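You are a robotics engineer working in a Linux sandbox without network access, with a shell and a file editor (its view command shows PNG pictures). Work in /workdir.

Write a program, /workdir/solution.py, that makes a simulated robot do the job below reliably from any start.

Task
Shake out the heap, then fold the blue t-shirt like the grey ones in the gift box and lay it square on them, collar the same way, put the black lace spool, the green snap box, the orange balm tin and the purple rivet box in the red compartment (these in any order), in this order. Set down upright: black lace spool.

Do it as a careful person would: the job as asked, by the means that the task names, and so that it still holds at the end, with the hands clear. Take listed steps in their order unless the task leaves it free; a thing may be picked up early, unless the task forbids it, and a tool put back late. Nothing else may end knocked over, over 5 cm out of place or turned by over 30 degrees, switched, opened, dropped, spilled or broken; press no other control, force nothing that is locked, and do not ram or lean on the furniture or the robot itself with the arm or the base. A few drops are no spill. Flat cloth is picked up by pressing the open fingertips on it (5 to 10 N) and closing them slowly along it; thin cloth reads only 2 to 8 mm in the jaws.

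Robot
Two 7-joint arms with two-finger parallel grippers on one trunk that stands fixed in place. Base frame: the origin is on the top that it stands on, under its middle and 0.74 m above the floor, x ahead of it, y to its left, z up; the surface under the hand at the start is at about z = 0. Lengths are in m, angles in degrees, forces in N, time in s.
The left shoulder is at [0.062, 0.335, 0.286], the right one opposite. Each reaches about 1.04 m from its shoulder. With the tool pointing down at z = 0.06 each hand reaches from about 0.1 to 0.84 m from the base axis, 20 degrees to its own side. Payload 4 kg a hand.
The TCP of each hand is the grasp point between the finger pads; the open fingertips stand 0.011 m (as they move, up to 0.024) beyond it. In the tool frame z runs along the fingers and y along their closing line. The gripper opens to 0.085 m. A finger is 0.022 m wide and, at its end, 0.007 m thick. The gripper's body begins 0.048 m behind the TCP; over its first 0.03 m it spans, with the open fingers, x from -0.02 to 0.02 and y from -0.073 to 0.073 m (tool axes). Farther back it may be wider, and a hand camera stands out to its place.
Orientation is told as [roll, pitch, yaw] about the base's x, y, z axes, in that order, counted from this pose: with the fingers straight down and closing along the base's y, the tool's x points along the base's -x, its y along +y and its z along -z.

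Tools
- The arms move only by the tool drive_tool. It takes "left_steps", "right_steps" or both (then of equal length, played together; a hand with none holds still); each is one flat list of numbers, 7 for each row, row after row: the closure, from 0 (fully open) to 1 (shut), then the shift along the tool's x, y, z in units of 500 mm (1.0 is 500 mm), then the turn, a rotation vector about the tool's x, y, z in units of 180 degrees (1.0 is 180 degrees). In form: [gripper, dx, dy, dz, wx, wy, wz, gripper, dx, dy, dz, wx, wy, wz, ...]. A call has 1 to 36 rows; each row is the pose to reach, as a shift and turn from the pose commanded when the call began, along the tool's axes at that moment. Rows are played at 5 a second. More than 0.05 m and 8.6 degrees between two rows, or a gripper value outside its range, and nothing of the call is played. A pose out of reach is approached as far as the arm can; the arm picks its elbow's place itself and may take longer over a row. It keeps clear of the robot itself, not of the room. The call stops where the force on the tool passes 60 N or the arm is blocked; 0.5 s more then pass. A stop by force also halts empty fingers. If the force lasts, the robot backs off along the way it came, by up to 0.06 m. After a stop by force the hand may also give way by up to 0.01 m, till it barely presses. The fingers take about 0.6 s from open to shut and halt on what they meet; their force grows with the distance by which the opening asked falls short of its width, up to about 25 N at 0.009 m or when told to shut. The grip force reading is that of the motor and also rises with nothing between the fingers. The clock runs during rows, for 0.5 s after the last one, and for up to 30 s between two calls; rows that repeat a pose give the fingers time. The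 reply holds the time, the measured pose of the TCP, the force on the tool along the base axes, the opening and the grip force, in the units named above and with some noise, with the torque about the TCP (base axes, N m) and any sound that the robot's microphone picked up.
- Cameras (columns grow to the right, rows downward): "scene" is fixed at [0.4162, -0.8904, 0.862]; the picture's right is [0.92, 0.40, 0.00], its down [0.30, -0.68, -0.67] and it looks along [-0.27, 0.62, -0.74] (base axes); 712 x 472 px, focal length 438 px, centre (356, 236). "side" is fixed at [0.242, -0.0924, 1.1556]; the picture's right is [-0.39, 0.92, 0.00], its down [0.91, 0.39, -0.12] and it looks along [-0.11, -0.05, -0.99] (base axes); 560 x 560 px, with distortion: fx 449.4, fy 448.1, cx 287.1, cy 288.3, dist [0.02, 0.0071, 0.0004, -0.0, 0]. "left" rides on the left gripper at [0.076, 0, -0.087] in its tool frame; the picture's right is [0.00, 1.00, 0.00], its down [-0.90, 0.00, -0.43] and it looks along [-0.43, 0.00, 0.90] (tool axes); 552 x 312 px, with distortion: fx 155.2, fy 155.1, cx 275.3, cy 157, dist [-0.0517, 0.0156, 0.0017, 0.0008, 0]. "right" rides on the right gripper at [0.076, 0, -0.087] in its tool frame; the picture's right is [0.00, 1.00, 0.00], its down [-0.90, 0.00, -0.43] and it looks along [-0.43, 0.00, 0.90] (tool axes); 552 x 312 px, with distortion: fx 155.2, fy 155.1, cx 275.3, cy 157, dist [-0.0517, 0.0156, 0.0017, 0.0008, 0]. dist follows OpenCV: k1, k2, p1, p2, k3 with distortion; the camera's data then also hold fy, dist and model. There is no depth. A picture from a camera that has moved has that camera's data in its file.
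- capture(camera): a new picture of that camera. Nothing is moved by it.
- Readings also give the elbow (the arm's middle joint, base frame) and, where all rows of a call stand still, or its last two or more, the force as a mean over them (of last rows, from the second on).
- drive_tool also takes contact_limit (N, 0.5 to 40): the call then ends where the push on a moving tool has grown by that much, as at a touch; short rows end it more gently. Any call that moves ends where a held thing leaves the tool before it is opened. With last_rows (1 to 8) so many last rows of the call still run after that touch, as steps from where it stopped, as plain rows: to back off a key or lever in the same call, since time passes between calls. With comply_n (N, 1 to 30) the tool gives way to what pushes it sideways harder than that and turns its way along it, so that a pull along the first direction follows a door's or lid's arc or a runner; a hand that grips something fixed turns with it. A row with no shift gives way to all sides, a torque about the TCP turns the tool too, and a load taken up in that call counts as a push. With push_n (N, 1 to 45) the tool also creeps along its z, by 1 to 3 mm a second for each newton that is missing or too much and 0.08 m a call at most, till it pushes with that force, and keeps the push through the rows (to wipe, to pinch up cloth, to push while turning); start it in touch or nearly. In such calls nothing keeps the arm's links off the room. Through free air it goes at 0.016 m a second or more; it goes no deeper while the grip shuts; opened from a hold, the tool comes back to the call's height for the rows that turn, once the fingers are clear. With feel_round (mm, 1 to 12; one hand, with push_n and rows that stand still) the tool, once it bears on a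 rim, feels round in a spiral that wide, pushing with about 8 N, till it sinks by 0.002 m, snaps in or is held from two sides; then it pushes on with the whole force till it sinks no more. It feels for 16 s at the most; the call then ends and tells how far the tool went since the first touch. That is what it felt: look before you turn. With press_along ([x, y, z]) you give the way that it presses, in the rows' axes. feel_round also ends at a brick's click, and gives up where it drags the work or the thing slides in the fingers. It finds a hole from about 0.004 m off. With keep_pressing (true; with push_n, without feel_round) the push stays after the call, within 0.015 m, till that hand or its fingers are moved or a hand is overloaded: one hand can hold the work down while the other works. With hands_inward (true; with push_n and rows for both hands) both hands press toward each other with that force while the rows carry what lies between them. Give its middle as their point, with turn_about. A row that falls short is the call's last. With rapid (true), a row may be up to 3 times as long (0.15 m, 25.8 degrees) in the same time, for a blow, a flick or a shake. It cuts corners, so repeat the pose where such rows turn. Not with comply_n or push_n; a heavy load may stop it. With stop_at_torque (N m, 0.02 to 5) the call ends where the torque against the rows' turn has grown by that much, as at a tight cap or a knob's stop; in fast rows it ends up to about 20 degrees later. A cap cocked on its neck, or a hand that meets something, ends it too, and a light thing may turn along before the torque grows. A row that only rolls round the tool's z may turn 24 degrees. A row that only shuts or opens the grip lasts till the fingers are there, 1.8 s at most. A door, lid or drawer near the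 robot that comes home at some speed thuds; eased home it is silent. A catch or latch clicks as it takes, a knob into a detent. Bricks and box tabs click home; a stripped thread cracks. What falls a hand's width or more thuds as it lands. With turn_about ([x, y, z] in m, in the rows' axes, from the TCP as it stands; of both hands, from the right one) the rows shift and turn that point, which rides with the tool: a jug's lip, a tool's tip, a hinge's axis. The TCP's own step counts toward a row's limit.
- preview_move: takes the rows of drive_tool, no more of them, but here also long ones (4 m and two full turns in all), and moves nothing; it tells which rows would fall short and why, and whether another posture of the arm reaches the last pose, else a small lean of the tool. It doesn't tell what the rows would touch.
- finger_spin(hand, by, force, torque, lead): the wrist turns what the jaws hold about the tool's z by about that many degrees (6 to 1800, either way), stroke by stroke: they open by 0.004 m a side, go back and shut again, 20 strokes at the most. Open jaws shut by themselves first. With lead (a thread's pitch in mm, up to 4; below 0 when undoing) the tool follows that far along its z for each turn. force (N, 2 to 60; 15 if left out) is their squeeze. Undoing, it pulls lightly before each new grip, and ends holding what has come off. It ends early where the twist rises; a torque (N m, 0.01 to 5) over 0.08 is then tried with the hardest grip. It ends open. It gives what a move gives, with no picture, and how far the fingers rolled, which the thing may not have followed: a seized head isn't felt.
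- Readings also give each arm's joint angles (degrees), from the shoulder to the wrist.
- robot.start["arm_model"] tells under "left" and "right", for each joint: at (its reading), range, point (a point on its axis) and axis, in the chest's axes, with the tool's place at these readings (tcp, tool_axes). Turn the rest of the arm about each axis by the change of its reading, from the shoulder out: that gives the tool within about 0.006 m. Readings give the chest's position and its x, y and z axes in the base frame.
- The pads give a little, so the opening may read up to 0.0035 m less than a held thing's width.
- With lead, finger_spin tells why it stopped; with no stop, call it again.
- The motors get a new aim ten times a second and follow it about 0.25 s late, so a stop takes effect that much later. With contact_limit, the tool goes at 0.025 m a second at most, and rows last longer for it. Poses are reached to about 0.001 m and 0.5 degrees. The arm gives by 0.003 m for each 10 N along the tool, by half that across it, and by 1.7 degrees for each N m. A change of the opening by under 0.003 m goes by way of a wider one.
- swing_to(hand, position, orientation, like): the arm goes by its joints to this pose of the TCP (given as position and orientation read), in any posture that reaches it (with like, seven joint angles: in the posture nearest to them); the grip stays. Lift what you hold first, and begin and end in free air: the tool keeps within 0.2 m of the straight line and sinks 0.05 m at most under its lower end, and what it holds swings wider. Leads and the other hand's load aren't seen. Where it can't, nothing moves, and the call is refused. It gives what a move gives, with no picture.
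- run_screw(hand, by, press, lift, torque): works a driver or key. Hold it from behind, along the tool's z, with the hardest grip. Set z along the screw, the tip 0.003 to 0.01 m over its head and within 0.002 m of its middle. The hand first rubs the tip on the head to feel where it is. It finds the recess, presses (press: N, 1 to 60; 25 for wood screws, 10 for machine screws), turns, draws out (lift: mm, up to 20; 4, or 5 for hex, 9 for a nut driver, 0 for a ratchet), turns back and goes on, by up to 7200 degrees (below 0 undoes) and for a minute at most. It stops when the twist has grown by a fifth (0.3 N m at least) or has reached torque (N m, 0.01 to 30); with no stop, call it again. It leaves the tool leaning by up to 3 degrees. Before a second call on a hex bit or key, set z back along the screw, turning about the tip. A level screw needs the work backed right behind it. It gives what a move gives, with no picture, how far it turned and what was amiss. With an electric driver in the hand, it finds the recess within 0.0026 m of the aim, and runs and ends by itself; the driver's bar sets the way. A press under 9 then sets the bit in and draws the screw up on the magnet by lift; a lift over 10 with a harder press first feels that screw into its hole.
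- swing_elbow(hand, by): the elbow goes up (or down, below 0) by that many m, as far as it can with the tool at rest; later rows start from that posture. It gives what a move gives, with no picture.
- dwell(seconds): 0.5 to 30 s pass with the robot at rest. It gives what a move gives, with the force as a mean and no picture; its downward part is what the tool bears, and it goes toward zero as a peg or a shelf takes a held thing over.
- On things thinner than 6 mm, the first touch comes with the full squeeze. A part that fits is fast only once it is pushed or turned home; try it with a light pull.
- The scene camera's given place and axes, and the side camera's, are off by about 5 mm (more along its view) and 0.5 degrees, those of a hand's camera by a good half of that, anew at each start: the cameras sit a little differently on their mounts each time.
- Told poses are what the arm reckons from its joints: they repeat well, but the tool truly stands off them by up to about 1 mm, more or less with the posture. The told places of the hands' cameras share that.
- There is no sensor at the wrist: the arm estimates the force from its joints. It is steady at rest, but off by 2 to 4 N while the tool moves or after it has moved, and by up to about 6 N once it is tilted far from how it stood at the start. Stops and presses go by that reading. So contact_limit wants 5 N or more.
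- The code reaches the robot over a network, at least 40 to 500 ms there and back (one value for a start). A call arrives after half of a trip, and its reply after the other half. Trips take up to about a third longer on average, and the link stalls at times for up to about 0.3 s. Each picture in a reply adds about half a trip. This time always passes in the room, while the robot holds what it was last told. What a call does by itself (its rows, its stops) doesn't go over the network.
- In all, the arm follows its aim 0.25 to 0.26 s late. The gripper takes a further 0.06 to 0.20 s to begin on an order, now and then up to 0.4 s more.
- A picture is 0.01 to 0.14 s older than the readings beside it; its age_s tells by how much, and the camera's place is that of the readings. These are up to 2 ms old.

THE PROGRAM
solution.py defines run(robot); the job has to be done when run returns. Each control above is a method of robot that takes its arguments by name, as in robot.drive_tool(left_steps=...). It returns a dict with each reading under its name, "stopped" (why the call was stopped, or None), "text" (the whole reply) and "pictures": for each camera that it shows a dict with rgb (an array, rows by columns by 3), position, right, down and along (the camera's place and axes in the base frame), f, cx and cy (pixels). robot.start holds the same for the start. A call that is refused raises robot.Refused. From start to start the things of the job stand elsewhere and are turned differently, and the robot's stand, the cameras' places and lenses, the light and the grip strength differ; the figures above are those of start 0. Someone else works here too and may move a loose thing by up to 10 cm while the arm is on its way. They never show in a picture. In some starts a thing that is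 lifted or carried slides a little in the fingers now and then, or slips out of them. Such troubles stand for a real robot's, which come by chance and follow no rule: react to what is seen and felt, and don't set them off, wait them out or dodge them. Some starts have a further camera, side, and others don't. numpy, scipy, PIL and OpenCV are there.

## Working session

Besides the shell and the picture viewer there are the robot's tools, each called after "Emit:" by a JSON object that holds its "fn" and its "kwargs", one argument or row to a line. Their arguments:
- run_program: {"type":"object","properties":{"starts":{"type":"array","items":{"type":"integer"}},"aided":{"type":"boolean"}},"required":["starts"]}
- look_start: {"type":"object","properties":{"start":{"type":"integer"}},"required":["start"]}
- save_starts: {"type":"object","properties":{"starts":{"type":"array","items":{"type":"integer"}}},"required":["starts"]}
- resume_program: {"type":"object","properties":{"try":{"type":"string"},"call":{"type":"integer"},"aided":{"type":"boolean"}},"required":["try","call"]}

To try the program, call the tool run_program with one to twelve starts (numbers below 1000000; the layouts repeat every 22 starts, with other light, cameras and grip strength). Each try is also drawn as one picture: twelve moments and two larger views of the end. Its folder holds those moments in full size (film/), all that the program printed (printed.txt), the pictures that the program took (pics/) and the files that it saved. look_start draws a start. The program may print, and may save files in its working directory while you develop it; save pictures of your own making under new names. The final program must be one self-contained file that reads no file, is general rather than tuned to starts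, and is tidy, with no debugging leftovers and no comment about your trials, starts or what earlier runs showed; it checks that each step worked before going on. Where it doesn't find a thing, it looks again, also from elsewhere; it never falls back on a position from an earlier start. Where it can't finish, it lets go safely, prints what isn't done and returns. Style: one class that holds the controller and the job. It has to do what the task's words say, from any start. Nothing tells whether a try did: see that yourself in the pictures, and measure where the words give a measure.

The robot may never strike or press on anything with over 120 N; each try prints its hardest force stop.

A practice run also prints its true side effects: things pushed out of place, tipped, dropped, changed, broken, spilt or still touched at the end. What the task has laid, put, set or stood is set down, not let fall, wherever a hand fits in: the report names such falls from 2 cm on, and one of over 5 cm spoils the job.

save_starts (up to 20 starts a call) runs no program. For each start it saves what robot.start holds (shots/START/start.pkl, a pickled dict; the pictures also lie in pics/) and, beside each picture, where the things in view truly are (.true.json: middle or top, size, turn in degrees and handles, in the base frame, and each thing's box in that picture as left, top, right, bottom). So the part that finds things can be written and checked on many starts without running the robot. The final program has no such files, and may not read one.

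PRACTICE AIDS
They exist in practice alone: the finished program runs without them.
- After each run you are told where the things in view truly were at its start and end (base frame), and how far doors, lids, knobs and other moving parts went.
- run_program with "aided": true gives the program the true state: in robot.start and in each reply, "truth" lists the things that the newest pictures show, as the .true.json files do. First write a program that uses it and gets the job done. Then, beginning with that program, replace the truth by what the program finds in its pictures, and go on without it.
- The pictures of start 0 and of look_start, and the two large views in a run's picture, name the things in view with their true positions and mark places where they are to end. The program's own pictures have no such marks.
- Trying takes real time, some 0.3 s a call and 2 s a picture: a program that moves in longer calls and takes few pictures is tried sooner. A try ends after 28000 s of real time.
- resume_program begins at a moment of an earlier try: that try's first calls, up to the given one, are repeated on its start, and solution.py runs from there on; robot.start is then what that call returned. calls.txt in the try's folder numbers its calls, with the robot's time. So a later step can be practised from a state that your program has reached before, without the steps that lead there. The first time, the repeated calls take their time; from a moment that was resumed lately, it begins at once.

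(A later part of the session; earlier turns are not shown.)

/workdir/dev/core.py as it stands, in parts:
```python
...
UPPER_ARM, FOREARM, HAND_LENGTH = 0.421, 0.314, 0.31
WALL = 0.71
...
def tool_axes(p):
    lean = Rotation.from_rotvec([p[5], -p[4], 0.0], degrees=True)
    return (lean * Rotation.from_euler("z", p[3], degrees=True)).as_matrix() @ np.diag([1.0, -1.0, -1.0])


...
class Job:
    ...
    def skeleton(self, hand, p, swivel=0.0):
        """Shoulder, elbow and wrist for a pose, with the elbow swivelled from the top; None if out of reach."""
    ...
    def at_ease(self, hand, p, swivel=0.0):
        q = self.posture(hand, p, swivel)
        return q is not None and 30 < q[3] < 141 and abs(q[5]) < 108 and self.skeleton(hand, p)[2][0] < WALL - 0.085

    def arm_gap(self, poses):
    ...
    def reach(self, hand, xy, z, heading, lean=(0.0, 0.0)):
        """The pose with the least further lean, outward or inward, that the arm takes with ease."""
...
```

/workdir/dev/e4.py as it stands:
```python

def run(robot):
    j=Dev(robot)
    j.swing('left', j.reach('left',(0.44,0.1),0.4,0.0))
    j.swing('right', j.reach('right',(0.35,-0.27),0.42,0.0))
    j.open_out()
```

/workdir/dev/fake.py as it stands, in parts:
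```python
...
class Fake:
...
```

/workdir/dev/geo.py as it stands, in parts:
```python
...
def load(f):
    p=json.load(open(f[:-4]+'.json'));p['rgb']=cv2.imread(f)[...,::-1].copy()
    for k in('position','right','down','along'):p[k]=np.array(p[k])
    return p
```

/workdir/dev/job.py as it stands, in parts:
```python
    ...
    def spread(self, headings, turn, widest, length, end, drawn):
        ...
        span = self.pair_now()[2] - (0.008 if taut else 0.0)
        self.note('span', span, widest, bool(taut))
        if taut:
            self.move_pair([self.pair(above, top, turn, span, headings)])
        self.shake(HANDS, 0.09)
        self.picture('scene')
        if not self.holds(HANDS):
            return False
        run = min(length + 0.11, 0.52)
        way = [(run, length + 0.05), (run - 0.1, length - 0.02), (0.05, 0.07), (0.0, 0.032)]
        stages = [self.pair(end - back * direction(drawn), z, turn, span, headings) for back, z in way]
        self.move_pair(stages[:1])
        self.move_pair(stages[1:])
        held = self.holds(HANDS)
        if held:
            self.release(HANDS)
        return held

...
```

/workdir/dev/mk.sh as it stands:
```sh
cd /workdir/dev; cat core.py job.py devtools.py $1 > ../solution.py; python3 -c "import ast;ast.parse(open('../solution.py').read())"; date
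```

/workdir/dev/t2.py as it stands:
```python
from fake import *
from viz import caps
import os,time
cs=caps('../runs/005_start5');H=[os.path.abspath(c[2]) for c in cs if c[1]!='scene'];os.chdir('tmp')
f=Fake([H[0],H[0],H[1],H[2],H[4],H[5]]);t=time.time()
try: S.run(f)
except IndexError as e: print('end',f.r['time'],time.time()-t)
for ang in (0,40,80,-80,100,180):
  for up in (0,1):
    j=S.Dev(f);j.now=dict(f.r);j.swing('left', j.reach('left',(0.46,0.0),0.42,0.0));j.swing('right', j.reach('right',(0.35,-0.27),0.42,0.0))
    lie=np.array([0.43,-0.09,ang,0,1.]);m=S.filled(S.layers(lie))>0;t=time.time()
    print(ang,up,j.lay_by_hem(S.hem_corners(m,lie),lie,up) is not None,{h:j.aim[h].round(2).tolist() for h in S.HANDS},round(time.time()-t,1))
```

View /workdir/start0/pics/000_scene.png

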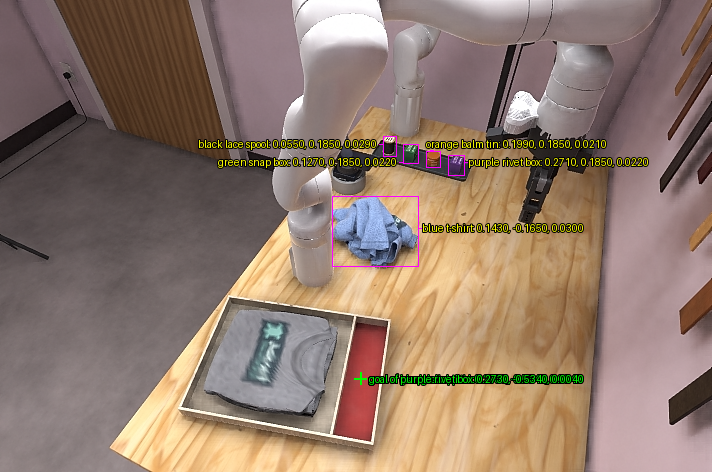

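View /workdir/start0/pics/000_side.png

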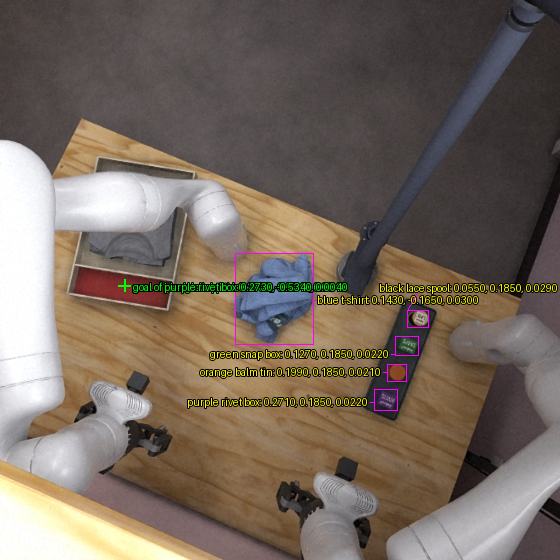

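```bash
cd /workdir/dev && cat viz.py sheet.py geo.py montage.py; ls ../runs; cat ../shots/0/pics/*side*.true.json | python3 -c "
import json,sys
d=json.load(sys.stdin)
for t in (d if isinstance(d,list) else d.get('things',d)): print(t)"
```

```text
import core as C, numpy as np, cv2, re, glob
from geo import load
from montage import montage
def draw(view,mask=None,points=(),lines=(),crop=(0.1,0.72,-0.5,0.3),truth=()):
    im = cv2.resize(np.clip(view[..., ::-1], 0, 255).astype(np.uint8), None, fx=2, fy=2, interpolation=cv2.INTER_CUBIC)
    px = lambda p: ((np.asarray(p)[..., :2] - C.MAP_ORIGIN) / C.CELL * 2 + 0.5)[..., ::-1].round().astype(np.int32)
    if mask is not None:
        cs, _ = cv2.findContours(cv2.resize(mask.astype(np.uint8), None, fx=2, fy=2, interpolation=cv2.INTER_NEAREST), cv2.RETR_LIST, cv2.CHAIN_APPROX_NONE)
        cv2.drawContours(im, cs, -1, (255, 255, 255), 1)
    for i,l in enumerate(lines): cv2.polylines(im, [px(l)], True, [(0, 255, 0),(0,200,255),(255,0,255)][i%3], 2)
    for i, p in enumerate(points): cv2.circle(im, tuple(int(v) for v in px(p)), 7, [(0, 0, 255), (0, 255, 255), (255, 0, 255), (0, 255, 0)][i % 4], -1)
    for n,p in zip('HHSSN',truth): cv2.putText(im,n,tuple(int(v) for v in px(p)+[-8,8]),0,0.8,(0,0,0),2)
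    im=im[::-1,::-1];x0,x1,y0,y1=crop
    return im[int((0.72-x1)*1000):int((0.72-x0)*1000),int((0.42-y1)*1000):int((0.42-y0)*1000)].copy()
def caps(d):
    """(call number, camera, file, truth) of each capture"""
    files=[f for f in sorted(glob.glob(d+'/pics/*.png')) if not f.split('/')[-1].startswith('000')]
    out=[]
    L=[l for l in open(d+'/log.txt') if re.match(r'#\d+ cap',l)]
    for l,f in zip(L,files[-len(L):]):
        v=[float(x) for x in re.findall(r'-?\d+\.\d+',l)]
        out.append((int(l.split()[0][1:]),l.split()[2],f,np.reshape(v[:15],(-1,3))))
    return out
def runs(r): return sorted(glob.glob(f'../runs/{r}_*'),key=lambda d:int(re.search(r'start(\d+)',d).group(1)))
import sys,glob,cv2,re,numpy as np
from montage import montage
# usage: sheet.py run pattern cols scale x0 x1 y0 y1 [starts]
run,pat,cols,scale=sys.argv[1],sys.argv[2],int(sys.argv[3]),float(sys.argv[4]);x0,x1,y0,y1=map(float,sys.argv[5:9])
only=sys.argv[9].split(',') if len(sys.argv)>9 else None
L=[];N=[]
for d in sorted(glob.glob(f'../runs/{run}_*'),key=lambda d:int(re.search(r'start(\d+)',d).group(1))):
    s=re.search(r'start(\d+)',d).group(1)
    if only and s not in only: continue
    for f in sorted(glob.glob(d+'/v*.jpg')):
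        if not re.search(pat,f.split('/')[-1]): continue
        im=cv2.imread(f);L.append(im[int((0.72-x1)*1000):int((0.72-x0)*1000),int((0.42-y1)*1000):int((0.42-y0)*1000)]);N.append(s+' '+f.split('/')[-1][1:-4])
montage(L,'m1.png',cols,scale,N);print(len(L))
import numpy as np,cv2,pickle,json
def project(p,P):
    P=np.asarray(P,float)-np.asarray(p['position'])
    z=P@np.asarray(p['along']);x=P@np.asarray(p['right'])/z;y=P@np.asarray(p['down'])/z
    if 'dist' in p:
        k1,k2,p1,p2,k3=p['dist'];r=x*x+y*y;s=1+k1*r+k2*r*r+k3*r**3
        x,y=x*s+2*p1*x*y+p2*(r+2*x*x),y*s+p1*(r+2*y*y)+2*p2*x*y
    u=p['f']*x+p['cx'];v=p.get('fy',p['f'])*y+p['cy']
    u=np.where(z>0.01,u,-1e4);v=np.where(z>0.01,v,-1e4)
    return np.stack([u,v],-1)
def top(p,x0=-0.15,x1=0.7,y0=-0.9,y1=0.5,res=0.001,z=0,grid=False):
    xs=np.arange(x1,x0,-res);ys=np.arange(y1,y0,-res)
    X,Y=np.meshgrid(xs,ys,indexing='ij')
    uv=project(p,np.stack([X,Y,np.full_like(X,z)],-1)).astype(np.float32)
    im=cv2.remap(np.ascontiguousarray(p['rgb'][...,::-1]),uv[...,0],uv[...,1],cv2.INTER_CUBIC)
    if grid:
        for x in np.arange(np.ceil(x0*10),x1*10):
            r=int((x1-x/10)/res);cv2.line(im,(0,r),(im.shape[1],r),(0,255,0),1);cv2.putText(im,'%.1f'%(x/10),(0,r),0,0.4,(0,255,255),1)
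        for y in np.arange(np.ceil(y0*10),y1*10):
            c=int((y1-y/10)/res);cv2.line(im,(c,0),(c,im.shape[0]),(0,255,0),1);cv2.putText(im,'%.1f'%(y/10),(c,10),0,0.4,(0,255,255),1)
    return im
def load(f):
    p=json.load(open(f[:-4]+'.json'));p['rgb']=cv2.imread(f)[...,::-1].copy()
    for k in('position','right','down','along'):p[k]=np.array(p[k])
    return p
import sys,cv2,numpy as np
def montage(files,out,cols,scale=1.0,labels=None):
    ims=[]
    for i,f in enumerate(files):
        im=cv2.imread(f) if isinstance(f,str) else f
        if im is None: continue
        if scale!=1: im=cv2.resize(im,None,fx=scale,fy=scale,interpolation=cv2.INTER_AREA if scale<1 else cv2.INTER_CUBIC)
        im=im.copy()
        l=labels[i] if labels else (f[-40:] if isinstance(f,str) else str(i))
        cv2.putText(im,l,(3,12),0,0.4,(0,0,0),3);cv2.putText(im,l,(3,12),0,0.4,(0,255,255),1)
        ims.append(im)
    h=max(i.shape[0] for i in ims);w=max(i.shape[1] for i in ims)
    rows=(len(ims)+cols-1)//cols
    M=np.zeros((rows*h,cols*w,3),np.uint8)
    for k,im in enumerate(ims):
        M[k//cols*h:k//cols*h+im.shape[0],k%cols*w:k%cols*w+im.shape[1]]=im
    cv2.imwrite(out,M)
if __name__=='__main__':
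    montage(sys.argv[4:],sys.argv[1],int(sys.argv[2]),float(sys.argv[3]))
003_start0
004_start0
004_start1
004_start2
004_start3
005_start0
005_start1
005_start11
005_start12
005_start14
005_start17
005_start18
005_start2
005_start5
005_start7
{'name': 'blue t-shirt', 'centre': [0.143, -0.165, 0.03], 'corners': [[0.2, -0.254, 0.012], [0.254, -0.123, 0.006], [0.081, -0.086, 0.009], [0.011, -0.147, 0.014]], 'top_z': 0.088, 'own_corners': [[0.069, -0.196, 0.002], [0.152, -0.194, 0.005], [0.186, -0.239, 0.001], [0.045, -0.128, 0.001]], 'lies_open': 0.18, 'neck': [0.235, -0.123, 0.009], 'box': [235, 253, 313, 344]}
{'name': 'black lace spool', 'centre': [0.055, 0.185, 0.029], 'size': [0.038, 0.038, 0.05], 'yaw': -90.0, 'tilt': 0, 'foot_top_z': [0.004, 0.054], 'box': [407, 310, 428, 327]}
{'name': 'red compartment', 'top': [0.273, -0.534, 0.004], 'size': [0.246, 0.068], 'yaw': -76.0}
{'name': 'green snap box', 'centre': [0.127, 0.185, 0.022], 'size': [0.04, 0.034, 0.036], 'yaw': -90.0, 'tilt': 0, 'foot_top_z': [0.004, 0.04], 'box': [395, 336, 418, 355]}
{'name': 'orange balm tin', 'centre': [0.199, 0.185, 0.021], 'size': [0.039, 0.039, 0.034], 'yaw': -90.0, 'tilt': 0, 'foot_top_z': [0.004, 0.038], 'box': [387, 364, 406, 381]}
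{'name': 'purple rivet box', 'centre': [0.271, 0.185, 0.022], 'size': [0.04, 0.034, 0.036], 'yaw': -90.0, 'tilt': 0, 'foot_top_z': [0.004, 0.04], 'box': [374, 389, 397, 410]}
```

```bash
cd /workdir/dev && cat > t3.py <<'E'
from fake import *
f=Fake();j=f.j
for z in (0.35,0.45,0.55):
  print('z',z)
  for y in (-0.15,-0.2,-0.25,-0.3,-0.35):
    s=''
    for x in (0.12,0.16,0.2,0.24,0.28,0.32):
        try: p=j.reach('right',(x,y),z,0.0);s+=' %4d'%np.linalg.norm(p[4:])
        except S.Trouble: s+='    -'
    print(y,s)
E
python3 t3.py
```

```text
z 0.35
-0.15     0    0    0    0    0    0
-0.2     0    0    0    0    0    0
-0.25     0    0    0    0    0    0
-0.3     0    0    0    0    0    0
-0.35     0    0    0    0    0    0
z 0.45
-0.15     0    0    0    0    0    0
-0.2     0    0    0    0    0    0
-0.25     2    0    0    0    0    0
-0.3    10    2    0    0    0    0
-0.35    10    2    0    0    0    0
z 0.55
-0.15    16   14   14   12   12   12
-0.2    20   18   16   14   12   12
-0.25     -   22   18   15   14   12
-0.3     -    -   20   16   13   11
-0.35     -    -   20   16   14   12
```

```bash
cd /workdir/dev && python3 - <<'E'
s=open('job.py').read()
s=s.replace("        run = min(length + 0.11, 0.52)\n","        run = min(length + 0.11, 0.52 if drawn else end[0] - 0.2)\n")
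open('job.py','w').write(s)
E
sh mk.sh e4.py; python3 t2.py
```

```text
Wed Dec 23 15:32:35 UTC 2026
end 100.60000000000002 4.837748050689697
WARN t=104.6 {'right limit q7'} {'left': [0.19, 0.06, 0.04, -90.0, -0.0, -0.0], 'right': [0.19, -0.24, 0.05, -105.0, -6.47, -24.15]}
WARN t=105.8 {'right limit q7'} {'left': [0.19, 0.06, 0.03, -90.0, -0.0, -0.0], 'right': [0.19, -0.24, 0.03, -105.0, -6.47, -24.15]}
WARN t=108.0 {'right limit q7'} {'left': [0.19, 0.06, 0.03, -90.0, -0.0, -0.0], 'right': [0.19, -0.24, 0.03, -105.0, -6.47, -24.15]}
WARN t=109.2 {'right limit q7'} {'left': [0.19, 0.06, 0.1, -90.0, -0.0, -0.0], 'right': [0.19, -0.24, 0.1, -105.0, -6.47, -24.15]}
WARN t=124.6 {'right room'} {'left': [0.32, -0.34, 0.03, 8.0, 9.35, -24.26], 'right': [0.62, -0.29, 0.03, 8.0, 7.98, 0.52]}
WARN t=126.2 {'right room'} {'left': [0.32, -0.34, 0.11, 8.0, 9.35, -24.26], 'right': [0.62, -0.29, 0.11, 8.0, 7.98, 0.52]}
0 0 True {'left': [0.32, -0.34, 0.11, 8.0, 9.35, -24.26], 'right': [0.62, -0.29, 0.11, 8.0, 7.98, 0.52]} 0.3
0 1 True {'left': [0.62, -0.29, 0.11, -172.0, 17.33, -19.38], 'right': [0.32, -0.34, 0.11, 8.0, -2.0, 0.05]} 0.3
WARN t=173.4 {'right room'} {'left': [0.32, -0.34, 0.03, 8.0, 9.35, -24.26], 'right': [0.62, -0.29, 0.03, 8.0, 7.98, 0.52]}
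WARN t=175.0 {'right room'} {'left': [0.32, -0.34, 0.11, 8.0, 9.35, -24.26], 'right': [0.62, -0.29, 0.11, 8.0, 7.98, 0.52]}
40 0 True {'left': [0.32, -0.34, 0.11, 8.0, 9.35, -24.26], 'right': [0.62, -0.29, 0.11, 8.0, 7.98, 0.52]} 0.3
40 1 True {'left': [0.62, -0.29, 0.11, -172.0, 17.33, -19.38], 'right': [0.32, -0.34, 0.11, 8.0, -2.0, 0.05]} 0.3
WARN t=213.6 {'gap'} {'left': [0.26, -0.1, 0.56, 8.0, 10.3, -21.68], 'right': [0.56, -0.06, 0.56, 8.0, 21.07, 11.5]}
WARN t=223.4 {'right room'} {'left': [0.32, -0.34, 0.03, 8.0, 9.35, -24.26], 'right': [0.62, -0.29, 0.03, 8.0, 7.98, 0.52]}
WARN t=225.0 {'right room'} {'left': [0.32, -0.34, 0.11, 8.0, 9.35, -24.26], 'right': [0.62, -0.29, 0.11, 8.0, 7.98, 0.52]}
80 0 True {'left': [0.32, -0.34, 0.11, 8.0, 9.35, -24.26], 'right': [0.62, -0.29, 0.11, 8.0, 7.98, 0.52]} 0.4
WARN t=229.8 {'gap'} {'left': [0.24, -0.3, 0.05, -10.0, -14.77, 2.6], 'right': [0.54, -0.35, 0.04, 140.0, -0.0, 0.0]}
WARN t=241.2 {'gap'} {'left': [0.56, -0.06, 0.56, -172.0, 26.73, -21.01], 'right': [0.26, -0.1, 0.56, 8.0, 9.31, 10.45]}
80 1 True {'left': [0.62, -0.29, 0.11, -172.0, 17.33, -19.38], 'right': [0.32, -0.34, 0.11, 8.0, -2.0, 0.05]} 0.3
-80 0 True {'left': [0.32, -0.34, 0.11, 8.0, 9.35, -24.26], 'right': [0.62, -0.29, 0.11, 163.74, 7.98, 0.52]} 0.4
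-80 1 True {'left': [0.62, -0.29, 0.11, 8.0, 17.33, -19.38], 'right': [0.32, -0.34, 0.11, 8.0, -2.0, 0.05]} 0.4
WARN t=307.8 {'right room', 'gap'} {'left': [0.32, -0.35, 0.05, 40.0, -11.49, -9.64], 'right': [0.62, -0.3, 0.04, 10.0, -0.0, 0.0]}
WARN t=309.0 {'right room'} {'left': [0.32, -0.35, 0.03, 40.0, -11.49, -9.64], 'right': [0.62, -0.3, 0.03, 10.0, -0.0, 0.0]}
WARN t=311.2 {'right room'} {'left': [0.32, -0.35, 0.03, 40.0, -11.49, -9.64], 'right': [0.62, -0.3, 0.03, 10.0, -0.0, 0.0]}
WARN t=312.4 {'right room'} {'left': [0.32, -0.35, 0.1, 40.0, -11.49, -9.64], 'right': [0.62, -0.3, 0.1, 10.0, -0.0, 0.0]}
WARN t=316.6 {'right room'} {'left': [0.26, -0.1, 0.56, 8.0, 10.3, -21.68], 'right': [0.56, -0.06, 0.56, 8.0, 21.07, 11.5]}
WARN t=326.4 {'right room'} {'left': [0.32, -0.34, 0.03, 8.0, 9.35, -24.26], 'right': [0.62, -0.29, 0.03, 8.0, 7.98, 0.52]}
WARN t=328.0 {'right room'} {'left': [0.32, -0.34, 0.11, 8.0, 9.35, -24.26], 'right': [0.62, -0.29, 0.11, 8.0, 7.98, 0.52]}
100 0 True {'left': [0.32, -0.34, 0.11, 8.0, 9.35, -24.26], 'right': [0.62, -0.29, 0.11, 8.0, 7.98, 0.52]} 0.4
WARN t=333.0 {'gap'} {'left': [0.32, -0.35, 0.05, 40.0, -11.49, -9.64], 'right': [0.62, -0.3, 0.04, 145.0, -0.0, 0.0]}
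100 1 True {'left': [0.62, -0.29, 0.11, -172.0, 17.33, -19.38], 'right': [0.32, -0.34, 0.11, 8.0, -2.0, 0.05]} 0.3
WARN t=360.0 {'right room', 'left room'} {'left': [0.67, 0.06, 0.05, 30.0, 8.66, 5.0], 'right': [0.67, -0.24, 0.05, 30.0, 8.66, 5.0]}
WARN t=361.2 {'right room', 'left room'} {'left': [0.67, 0.06, 0.03, 30.0, 8.66, 5.0], 'right': [0.67, -0.24, 0.03, 30.0, 8.66, 5.0]}
WARN t=363.4 {'right room', 'left room'} {'left': [0.67, 0.06, 0.03, 30.0, 8.66, 5.0], 'right': [0.67, -0.24, 0.03, 30.0, 8.66, 5.0]}
WARN t=364.6 {'right room', 'left room'} {'left': [0.67, 0.06, 0.1, 30.0, 8.66, 5.0], 'right': [0.67, -0.24, 0.1, 30.0, 8.66, 5.0]}
WARN t=369.2 {'right room', 'left room'} {'left': [0.56, -0.06, 0.56, 8.0, 26.73, -21.01], 'right': [0.26, -0.1, 0.56, 8.0, 9.31, 10.45]}
180 0 True {'left': [0.62, -0.29, 0.11, 8.0, 17.33, -19.38], 'right': [0.32, -0.34, 0.11, 8.0, -2.0, 0.05]} 0.2
WARN t=406.6 {'right room'} {'left': [0.32, -0.34, 0.03, 8.0, 9.35, -24.26], 'right': [0.62, -0.29, 0.03, 8.0, 7.98, 0.52]}
WARN t=408.2 {'right room'} {'left': [0.32, -0.34, 0.11, 8.0, 9.35, -24.26], 'right': [0.62, -0.29, 0.11, 8.0, 7.98, 0.52]}
180 1 True {'left': [0.32, -0.34, 0.11, 8.0, 9.35, -24.26], 'right': [0.62, -0.29, 0.11, 8.0, 7.98, 0.52]} 0.3
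```

```bash
cd /workdir/dev && python3 - <<'E'
s=open('core.py').read()
s=s.replace("""        return q is not None and 30 < q[3] < 141 and abs(q[5]) < 108 and self.skeleton(hand, p)[2][0] < WALL - 0.085
""","""        if q is None or not (30 < q[3] < 141 and abs(q[5]) < 108 and abs(q[6]) < 171):
            return False
        wrist, camera = p[0] + np.array([[0, 0, -HAND_LENGTH], [0.1, 0, -0.09]]) @ tool_axes(p)[0]
        return wrist < WALL - 0.085 and camera < WALL - 0.015
""")
open('core.py','w').write(s)
E
sh mk.sh e4.py; python3 t2.py | cut -c1-170
```

```text
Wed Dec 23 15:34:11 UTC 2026
end 100.60000000000002 5.165035009384155
0 0 True {'left': [0.32, -0.34, 0.11, 8.0, 9.35, -24.26], 'right': [0.62, -0.29, 0.11, 8.0, 13.97, 0.91]} 0.3
0 1 True {'left': [0.62, -0.29, 0.11, -172.0, 17.33, -19.38], 'right': [0.32, -0.34, 0.11, 8.0, -2.0, 0.05]} 0.3
40 0 True {'left': [0.32, -0.34, 0.11, 8.0, 9.35, -24.26], 'right': [0.62, -0.29, 0.11, 8.0, 13.97, 0.91]} 0.4
40 1 True {'left': [0.62, -0.29, 0.11, -172.0, 17.33, -19.38], 'right': [0.32, -0.34, 0.11, 8.0, -2.0, 0.05]} 0.3
WARN t=213.2 {'gap'} {'left': [0.26, -0.1, 0.56, 8.0, 10.3, -21.68], 'right': [0.56, -0.06, 0.56, 8.0, 21.07, 11.5]}
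80 0 True {'left': [0.32, -0.34, 0.11, 8.0, 9.35, -24.26], 'right': [0.62, -0.29, 0.11, 8.0, 13.97, 0.91]} 0.6
WARN t=229.4 {'gap'} {'left': [0.24, -0.3, 0.05, -10.0, -14.77, 2.6], 'right': [0.54, -0.35, 0.04, 140.0, -0.0, 0.0]}
WARN t=240.8 {'gap'} {'left': [0.56, -0.06, 0.56, -172.0, 26.73, -21.01], 'right': [0.26, -0.1, 0.56, 8.0, 9.31, 10.45]}
80 1 True {'left': [0.62, -0.29, 0.11, -172.0, 17.33, -19.38], 'right': [0.32, -0.34, 0.11, 8.0, -2.0, 0.05]} 0.6
-80 0 True {'left': [0.32, -0.34, 0.11, 8.0, 9.35, -24.26], 'right': [0.62, -0.29, 0.11, 163.74, 7.98, 0.52]} 0.6
-80 1 True {'left': [0.62, -0.29, 0.11, 8.0, 17.33, -19.38], 'right': [0.32, -0.34, 0.11, 8.0, -2.0, 0.05]} 0.5
WARN t=307.4 {'gap'} {'left': [0.32, -0.35, 0.05, 40.0, -11.49, -9.64], 'right': [0.62, -0.3, 0.04, 40.0, 3.83, 3.21]}
100 0 True {'left': [0.32, -0.34, 0.11, 8.0, 9.35, -24.26], 'right': [0.62, -0.29, 0.11, 8.0, 13.97, 0.91]} 0.7
WARN t=332.6 {'gap'} {'left': [0.32, -0.35, 0.05, 40.0, -11.49, -9.64], 'right': [0.62, -0.3, 0.04, 145.0, -0.0, 0.0]}
100 1 True {'left': [0.62, -0.29, 0.11, -172.0, 17.33, -19.38], 'right': [0.32, -0.34, 0.11, 8.0, -2.0, 0.05]} 0.5
180 0 True {'left': [0.62, -0.29, 0.11, 8.0, 17.33, -19.38], 'right': [0.32, -0.34, 0.11, 8.0, -2.0, 0.05]} 0.4
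180 1 True {'left': [0.32, -0.34, 0.11, 8.0, 9.35, -24.26], 'right': [0.62, -0.29, 0.11, 8.0, 13.97, 0.91]} 0.6
```

Emit:
{"fn": "run_program", "kwargs": {
  "starts": [0,1,2,3,5,7,11,12,14,17],
  "aided": true
}}

```text
start 0: the program ran to its end; ended at 349 s after 120 calls; force stops 0; side effects: none; picture: runs/006_start0/film.png
truly, at the start (base frame, m): blue t-shirt middle [0.143, -0.165, 0.03], its own corners (two of the hem, then the upper outer ends) [[0.069, -0.196, 0.002], [0.152, -0.194, 0.005], [0.186, -0.239, 0.001], [0.045, -0.128, 0.001]], the middle of its top edge [0.235, -0.123, 0.009], 18% lying open; black lace spool middle [0.055, 0.185, 0.029], turned -90.0 degrees; red compartment top [0.273, -0.534, 0.004], turned -76.0 degrees; green snap box middle [0.127, 0.185, 0.022], turned -90.0 degrees; orange balm tin middle [0.199, 0.185, 0.021], turned -90.0 degrees; purple rivet box middle [0.271, 0.185, 0.022], turned -90.0 degrees
truly, at the end (base frame, m): blue t-shirt middle [0.44, -0.061, 0.01], its own corners (two of the hem, then the upper outer ends) [[0.567, 0.029, 0.016], [0.582, -0.155, 0.009], [0.296, -0.23, 0.008], [0.384, 0.052, 0.001]], the middle of its top edge [0.249, 0.002, 0.002], 59% lying open; black lace spool middle [0.055, 0.185, 0.029], turned -90.0 degrees; red compartment top [0.273, -0.534, 0.004], turned -76.0 degrees; green snap box middle [0.127, 0.185, 0.022], turned -90.0 degrees; orange balm tin middle [0.199, 0.185, 0.021], turned -90.0 degrees; purple rivet box middle [0.271, 0.185, 0.022], turned -90.0 degrees

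start 1: the program ran to its end; ended at 368 s after 130 calls; force stops 1, the hardest at 60 N; side effects: none; picture: runs/006_start1/film.png
truly, at the start (base frame, m): blue t-shirt middle [0.154, -0.157, 0.03], its own corners (two of the hem, then the upper outer ends) [[0.233, -0.145, 0.002], [0.152, -0.127, 0.005], [0.13, -0.074, 0.001], [0.24, -0.216, 0.001]], the middle of its top edge [0.054, -0.174, 0.009], 17% lying open; black lace spool middle [0.055, 0.185, 0.029], turned -90.0 degrees; red compartment top [0.318, -0.587, 0.004], turned -89.0 degrees; green snap box middle [0.127, 0.185, 0.022], turned -90.0 degrees; orange balm tin middle [0.199, 0.185, 0.021], turned -90.0 degrees; purple rivet box middle [0.271, 0.185, 0.022], turned -90.0 degrees
truly, at the end (base frame, m): blue t-shirt middle [0.535, -0.151, 0.006], its own corners (two of the hem, then the upper outer ends) [[0.657, 0.129, 0.003], [0.502, -0.079, 0.001], [0.62, -0.372, 0.028], [0.329, -0.013, 0.006]], the middle of its top edge [0.41, -0.281, 0.002], 64% lying open; black lace spool middle [0.055, 0.185, 0.029], turned -90.0 degrees; red compartment top [0.318, -0.587, 0.004], turned -89.0 degrees; green snap box middle [0.127, 0.185, 0.022], turned -90.0 degrees; orange balm tin middle [0.199, 0.185, 0.021], turned -90.0 degrees; purple rivet box middle [0.271, 0.185, 0.022], turned -90.0 degrees

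start 2: the program ran to its end; ended at 254 s after 94 calls; force stops 0; side effects: none; picture: runs/006_start2/film.png
truly, at the start (base frame, m): blue t-shirt middle [0.142, -0.157, 0.03], its own corners (two of the hem, then the upper outer ends) [[0.086, -0.1, 0.002], [0.118, -0.176, 0.005], [0.088, -0.225, 0.001], [0.139, -0.052, 0.001]], the middle of its top edge [0.214, -0.228, 0.009], 18% lying open; black lace spool middle [0.055, 0.185, 0.029], turned -90.0 degrees; red compartment top [0.294, -0.616, 0.004], turned -108.0 degrees; green snap box middle [0.127, 0.185, 0.022], turned -90.0 degrees; orange balm tin middle [0.199, 0.185, 0.021], turned -90.0 degrees; purple rivet box middle [0.271, 0.185, 0.022], turned -90.0 degrees
truly, at the end (base frame, m): blue t-shirt middle [0.429, -0.101, 0.005], its own corners (two of the hem, then the upper outer ends) [[0.629, -0.312, 0.002], [0.314, -0.363, 0.006], [0.24, -0.016, 0.001], [0.584, 0.002, 0.006]], the middle of its top edge [0.394, 0.11, 0.002], 89% lying open; black lace spool middle [0.055, 0.185, 0.029], turned -90.0 degrees; red compartment top [0.294, -0.616, 0.004], turned -108.0 degrees; green snap box middle [0.127, 0.185, 0.022], turned -90.0 degrees; orange balm tin middle [0.199, 0.185, 0.021], turned -90.0 degrees; purple rivet box middle [0.271, 0.185, 0.022], turned -90.0 degrees

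start 3: the program ran to its end; ended at 354 s after 129 calls; force stops 1, the hardest at 60 N; side effects: club tee is still touched; picture: runs/006_start3/film.png
truly, at the start (base frame, m): blue t-shirt middle [0.152, -0.155, 0.03], its own corners (two of the hem, then the upper outer ends) [[0.218, -0.109, 0.002], [0.137, -0.128, 0.005], [0.094, -0.091, 0.001], [0.256, -0.17, 0.001]], the middle of its top edge [0.07, -0.214, 0.009], 18% lying open; black lace spool middle [0.055, 0.185, 0.029], turned -90.0 degrees; red compartment top [0.305, -0.552, 0.004], turned -94.0 degrees; green snap box middle [0.127, 0.185, 0.022], turned -90.0 degrees; orange balm tin middle [0.199, 0.185, 0.021], turned -90.0 degrees; purple rivet box middle [0.271, 0.185, 0.022], turned -90.0 degrees
truly, at the end (base frame, m): blue t-shirt middle [0.441, -0.095, 0.01], its own corners (two of the hem, then the upper outer ends) [[0.571, -0.182, 0.009], [0.54, -0.026, 0.017], [0.298, 0.042, 0.002], [0.442, -0.199, 0.001]], the middle of its top edge [0.27, -0.147, 0.002], 58% lying open; black lace spool middle [0.055, 0.185, 0.029], turned -90.0 degrees; red compartment top [0.305, -0.552, 0.004], turned -94.0 degrees; green snap box middle [0.127, 0.185, 0.022], turned -90.0 degrees; orange balm tin middle [0.199, 0.185, 0.021], turned -90.0 degrees; purple rivet box middle [0.271, 0.185, 0.022], turned -90.0 degrees

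start 5: the program ran to its end; ended at 405 s after 141 calls; force stops 3, the hardest at 60 N; side effects: none; picture: runs/006_start5/film.png
truly, at the start (base frame, m): blue t-shirt middle [0.154, -0.157, 0.03], its own corners (two of the hem, then the upper outer ends) [[0.234, -0.151, 0.002], [0.155, -0.127, 0.005], [0.137, -0.073, 0.001], [0.236, -0.223, 0.001]], the middle of its top edge [0.053, -0.167, 0.009], 17% lying open; black lace spool middle [0.055, 0.185, 0.029], turned -90.0 degrees; red compartment top [0.294, -0.592, 0.004], turned -95.0 degrees; green snap box middle [0.127, 0.185, 0.022], turned -90.0 degrees; orange balm tin middle [0.199, 0.185, 0.021], turned -90.0 degrees; purple rivet box middle [0.271, 0.185, 0.022], turned -90.0 degrees; gift tray middle [0.163, 0.185, 0.007], turned -90.0 degrees
truly, at the end (base frame, m): blue t-shirt middle [0.542, -0.431, 0.014], its own corners (two of the hem, then the upper outer ends) [[0.411, -0.435, 0.023], [0.508, -0.68, 0.016], [0.472, -0.335, 0.004], [0.521, -0.231, 0.004]], the middle of its top edge [0.617, -0.27, 0.023], 42% lying open; black lace spool middle [0.055, 0.185, 0.029], turned -90.0 degrees; red compartment top [0.294, -0.592, 0.004], turned -95.0 degrees; green snap box middle [0.127, 0.185, 0.022], turned -90.0 degrees; orange balm tin middle [0.199, 0.185, 0.021], turned -90.0 degrees; purple rivet box middle [0.271, 0.185, 0.022], turned -90.0 degrees; cream gift box middle [0.15, -0.58, 0.015], turned -95.0 degrees; folded grey t-shirt middle [0.112, -0.575, 0.035], turned -94.0 degrees; folded grey t-shirt middle [0.113, -0.579, 0.014], turned -95.0 degrees

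start 7: the program ran to its end; ended at 279 s after 94 calls; force stops 1, the hardest at 60 N; side effects: none; picture: runs/006_start7/film.png
truly, at the start (base frame, m): blue t-shirt middle [0.15, -0.154, 0.03], its own corners (two of the hem, then the upper outer ends) [[0.197, -0.089, 0.002], [0.127, -0.133, 0.005], [0.074, -0.112, 0.001], [0.253, -0.134, 0.001]], the middle of its top edge [0.092, -0.237, 0.009], 18% lying open; black lace spool middle [0.055, 0.185, 0.029], turned -90.0 degrees; red compartment top [0.287, -0.581, 0.004], turned -98.0 degrees; green snap box middle [0.127, 0.185, 0.022], turned -90.0 degrees; orange balm tin middle [0.199, 0.185, 0.021], turned -90.0 degrees; purple rivet box middle [0.271, 0.185, 0.022], turned -90.0 degrees
truly, at the end (base frame, m): blue t-shirt middle [0.436, -0.105, 0.005], its own corners (two of the hem, then the upper outer ends) [[0.643, -0.307, 0.002], [0.305, -0.373, 0.002], [0.212, -0.024, 0.004], [0.596, 0.003, 0.001]], the middle of its top edge [0.408, 0.111, 0.002], 92% lying open; black lace spool middle [0.055, 0.185, 0.029], turned -90.0 degrees; red compartment top [0.287, -0.581, 0.004], turned -98.0 degrees; green snap box middle [0.127, 0.185, 0.022], turned -90.0 degrees; orange balm tin middle [0.199, 0.185, 0.021], turned -90.0 degrees; purple rivet box middle [0.271, 0.185, 0.022], turned -90.0 degrees

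start 11: the program ran to its end; ended at 399 s after 139 calls; force stops 0; side effects: none; picture: runs/006_start11/film.png
truly, at the start (base frame, m): blue t-shirt middle [0.143, -0.156, 0.03], its own corners (two of the hem, then the upper outer ends) [[0.101, -0.087, 0.002], [0.115, -0.169, 0.005], [0.075, -0.209, 0.001], [0.165, -0.053, 0.001]], the middle of its top edge [0.197, -0.241, 0.009], 17% lying open; black lace spool middle [0.055, 0.185, 0.029], turned -90.0 degrees; red compartment top [0.27, -0.574, 0.004], turned -89.0 degrees; green snap box middle [0.127, 0.185, 0.022], turned -90.0 degrees; orange balm tin middle [0.199, 0.185, 0.021], turned -90.0 degrees; purple rivet box middle [0.271, 0.185, 0.022], turned -90.0 degrees; gift tray middle [0.163, 0.185, 0.007], turned -90.0 degrees
truly, at the end (base frame, m): blue t-shirt middle [0.446, -0.089, 0.013], its own corners (two of the hem, then the upper outer ends) [[0.627, -0.115, 0.009], [0.624, -0.154, 0.014], [0.419, -0.12, 0.001], [0.272, -0.094, 0.029]], the middle of its top edge [0.288, -0.097, 0.01], 58% lying open; black lace spool middle [0.055, 0.185, 0.029], turned -90.0 degrees; red compartment top [0.27, -0.574, 0.004], turned -89.0 degrees; green snap box middle [0.127, 0.185, 0.022], turned -90.0 degrees; orange balm tin middle [0.199, 0.185, 0.021], turned -90.0 degrees; purple rivet box middle [0.271, 0.185, 0.022], turned -90.0 degrees

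start 12: the program ran to its end; ended at 269 s after 93 calls; force stops 1, the hardest at 60 N; side effects: none; picture: runs/006_start12/film.png
truly, at the start (base frame, m): blue t-shirt middle [0.141, -0.161, 0.03], its own corners (two of the hem, then the upper outer ends) [[0.063, -0.143, 0.002], [0.132, -0.19, 0.005], [0.133, -0.247, 0.001], [0.083, -0.074, 0.001]], the middle of its top edge [0.24, -0.181, 0.009], 18% lying open; black lace spool middle [0.055, 0.185, 0.029], turned -90.0 degrees; red compartment top [0.319, -0.537, 0.004], turned -78.0 degrees; green snap box middle [0.127, 0.185, 0.022], turned -90.0 degrees; orange balm tin middle [0.199, 0.185, 0.021], turned -90.0 degrees; purple rivet box middle [0.271, 0.185, 0.022], turned -90.0 degrees; gift tray middle [0.163, 0.185, 0.007], turned -90.0 degrees
truly, at the end (base frame, m): blue t-shirt middle [0.443, -0.102, 0.006], its own corners (two of the hem, then the upper outer ends) [[0.638, -0.305, 0.002], [0.311, -0.372, 0.005], [0.243, -0.035, 0.001], [0.59, 0.028, 0.001]], the middle of its top edge [0.416, 0.111, 0.002], 89% lying open; black lace spool middle [0.055, 0.185, 0.029], turned -90.0 degrees; red compartment top [0.319, -0.537, 0.004], turned -78.0 degrees; green snap box middle [0.127, 0.185, 0.022], turned -90.0 degrees; orange balm tin middle [0.199, 0.185, 0.021], turned -90.0 degrees; purple rivet box middle [0.271, 0.185, 0.022], turned -90.0 degrees

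start 14: the program ran to its end; ended at 209 s after 80 calls; force stops 2, the hardest at 60 N; side effects: none; picture: runs/006_start14/film.png
truly, at the start (base frame, m): blue t-shirt middle [0.148, -0.167, 0.03], its own corners (two of the hem, then the upper outer ends) [[0.127, -0.244, 0.002], [0.177, -0.178, 0.005], [0.234, -0.179, 0.001], [0.059, -0.221, 0.001]], the middle of its top edge [0.173, -0.069, 0.009], 18% lying open; black lace spool middle [0.055, 0.185, 0.029], turned -90.0 degrees; red compartment top [0.271, -0.599, 0.004], turned -103.0 degrees; green snap box middle [0.127, 0.185, 0.022], turned -90.0 degrees; orange balm tin middle [0.199, 0.185, 0.021], turned -90.0 degrees; purple rivet box middle [0.271, 0.185, 0.022], turned -90.0 degrees
truly, at the end (base frame, m): blue t-shirt middle [0.425, -0.102, 0.005], its own corners (two of the hem, then the upper outer ends) [[0.624, -0.316, 0.002], [0.309, -0.352, 0.002], [0.211, -0.044, 0.001], [0.58, 0.018, 0.001]], the middle of its top edge [0.381, 0.103, 0.002], 86% lying open; black lace spool middle [0.055, 0.185, 0.029], turned -90.0 degrees; red compartment top [0.271, -0.599, 0.004], turned -103.0 degrees; green snap box middle [0.127, 0.185, 0.022], turned -90.0 degrees; orange balm tin middle [0.199, 0.185, 0.021], turned -90.0 degrees; purple rivet box middle [0.271, 0.185, 0.022], turned -90.0 degrees

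start 17: the program ran to its end; ended at 342 s after 120 calls; force stops 1, the hardest at 60 N; side effects: none; picture: runs/006_start17/film.png
truly, at the start (base frame, m): blue t-shirt middle [0.154, -0.163, 0.03], its own corners (two of the hem, then the upper outer ends) [[0.209, -0.221, 0.002], [0.178, -0.145, 0.005], [0.209, -0.096, 0.001], [0.155, -0.268, 0.001]], the middle of its top edge [0.083, -0.091, 0.009], 18% lying open; black lace spool middle [0.055, 0.185, 0.029], turned -90.0 degrees; red compartment top [0.324, -0.594, 0.004], turned -101.0 degrees; green snap box middle [0.127, 0.185, 0.022], turned -90.0 degrees; orange balm tin middle [0.199, 0.185, 0.021], turned -90.0 degrees; purple rivet box middle [0.271, 0.185, 0.022], turned -90.0 degrees
truly, at the end (base frame, m): blue t-shirt middle [0.503, -0.059, 0.006], its own corners (two of the hem, then the upper outer ends) [[0.649, -0.304, 0.005], [0.368, -0.219, 0.018], [0.266, 0.07, 0.011], [0.554, 0.062, 0.001]], the middle of its top edge [0.536, 0.157, 0.002], 75% lying open; black lace spool middle [0.055, 0.185, 0.029], turned -90.0 degrees; red compartment top [0.324, -0.594, 0.004], turned -101.0 degrees; green snap box middle [0.127, 0.185, 0.022], turned -90.0 degrees; orange balm tin middle [0.199, 0.185, 0.021], turned -90.0 degrees; purple rivet box middle [0.271, 0.185, 0.022], turned -90.0 degrees
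```

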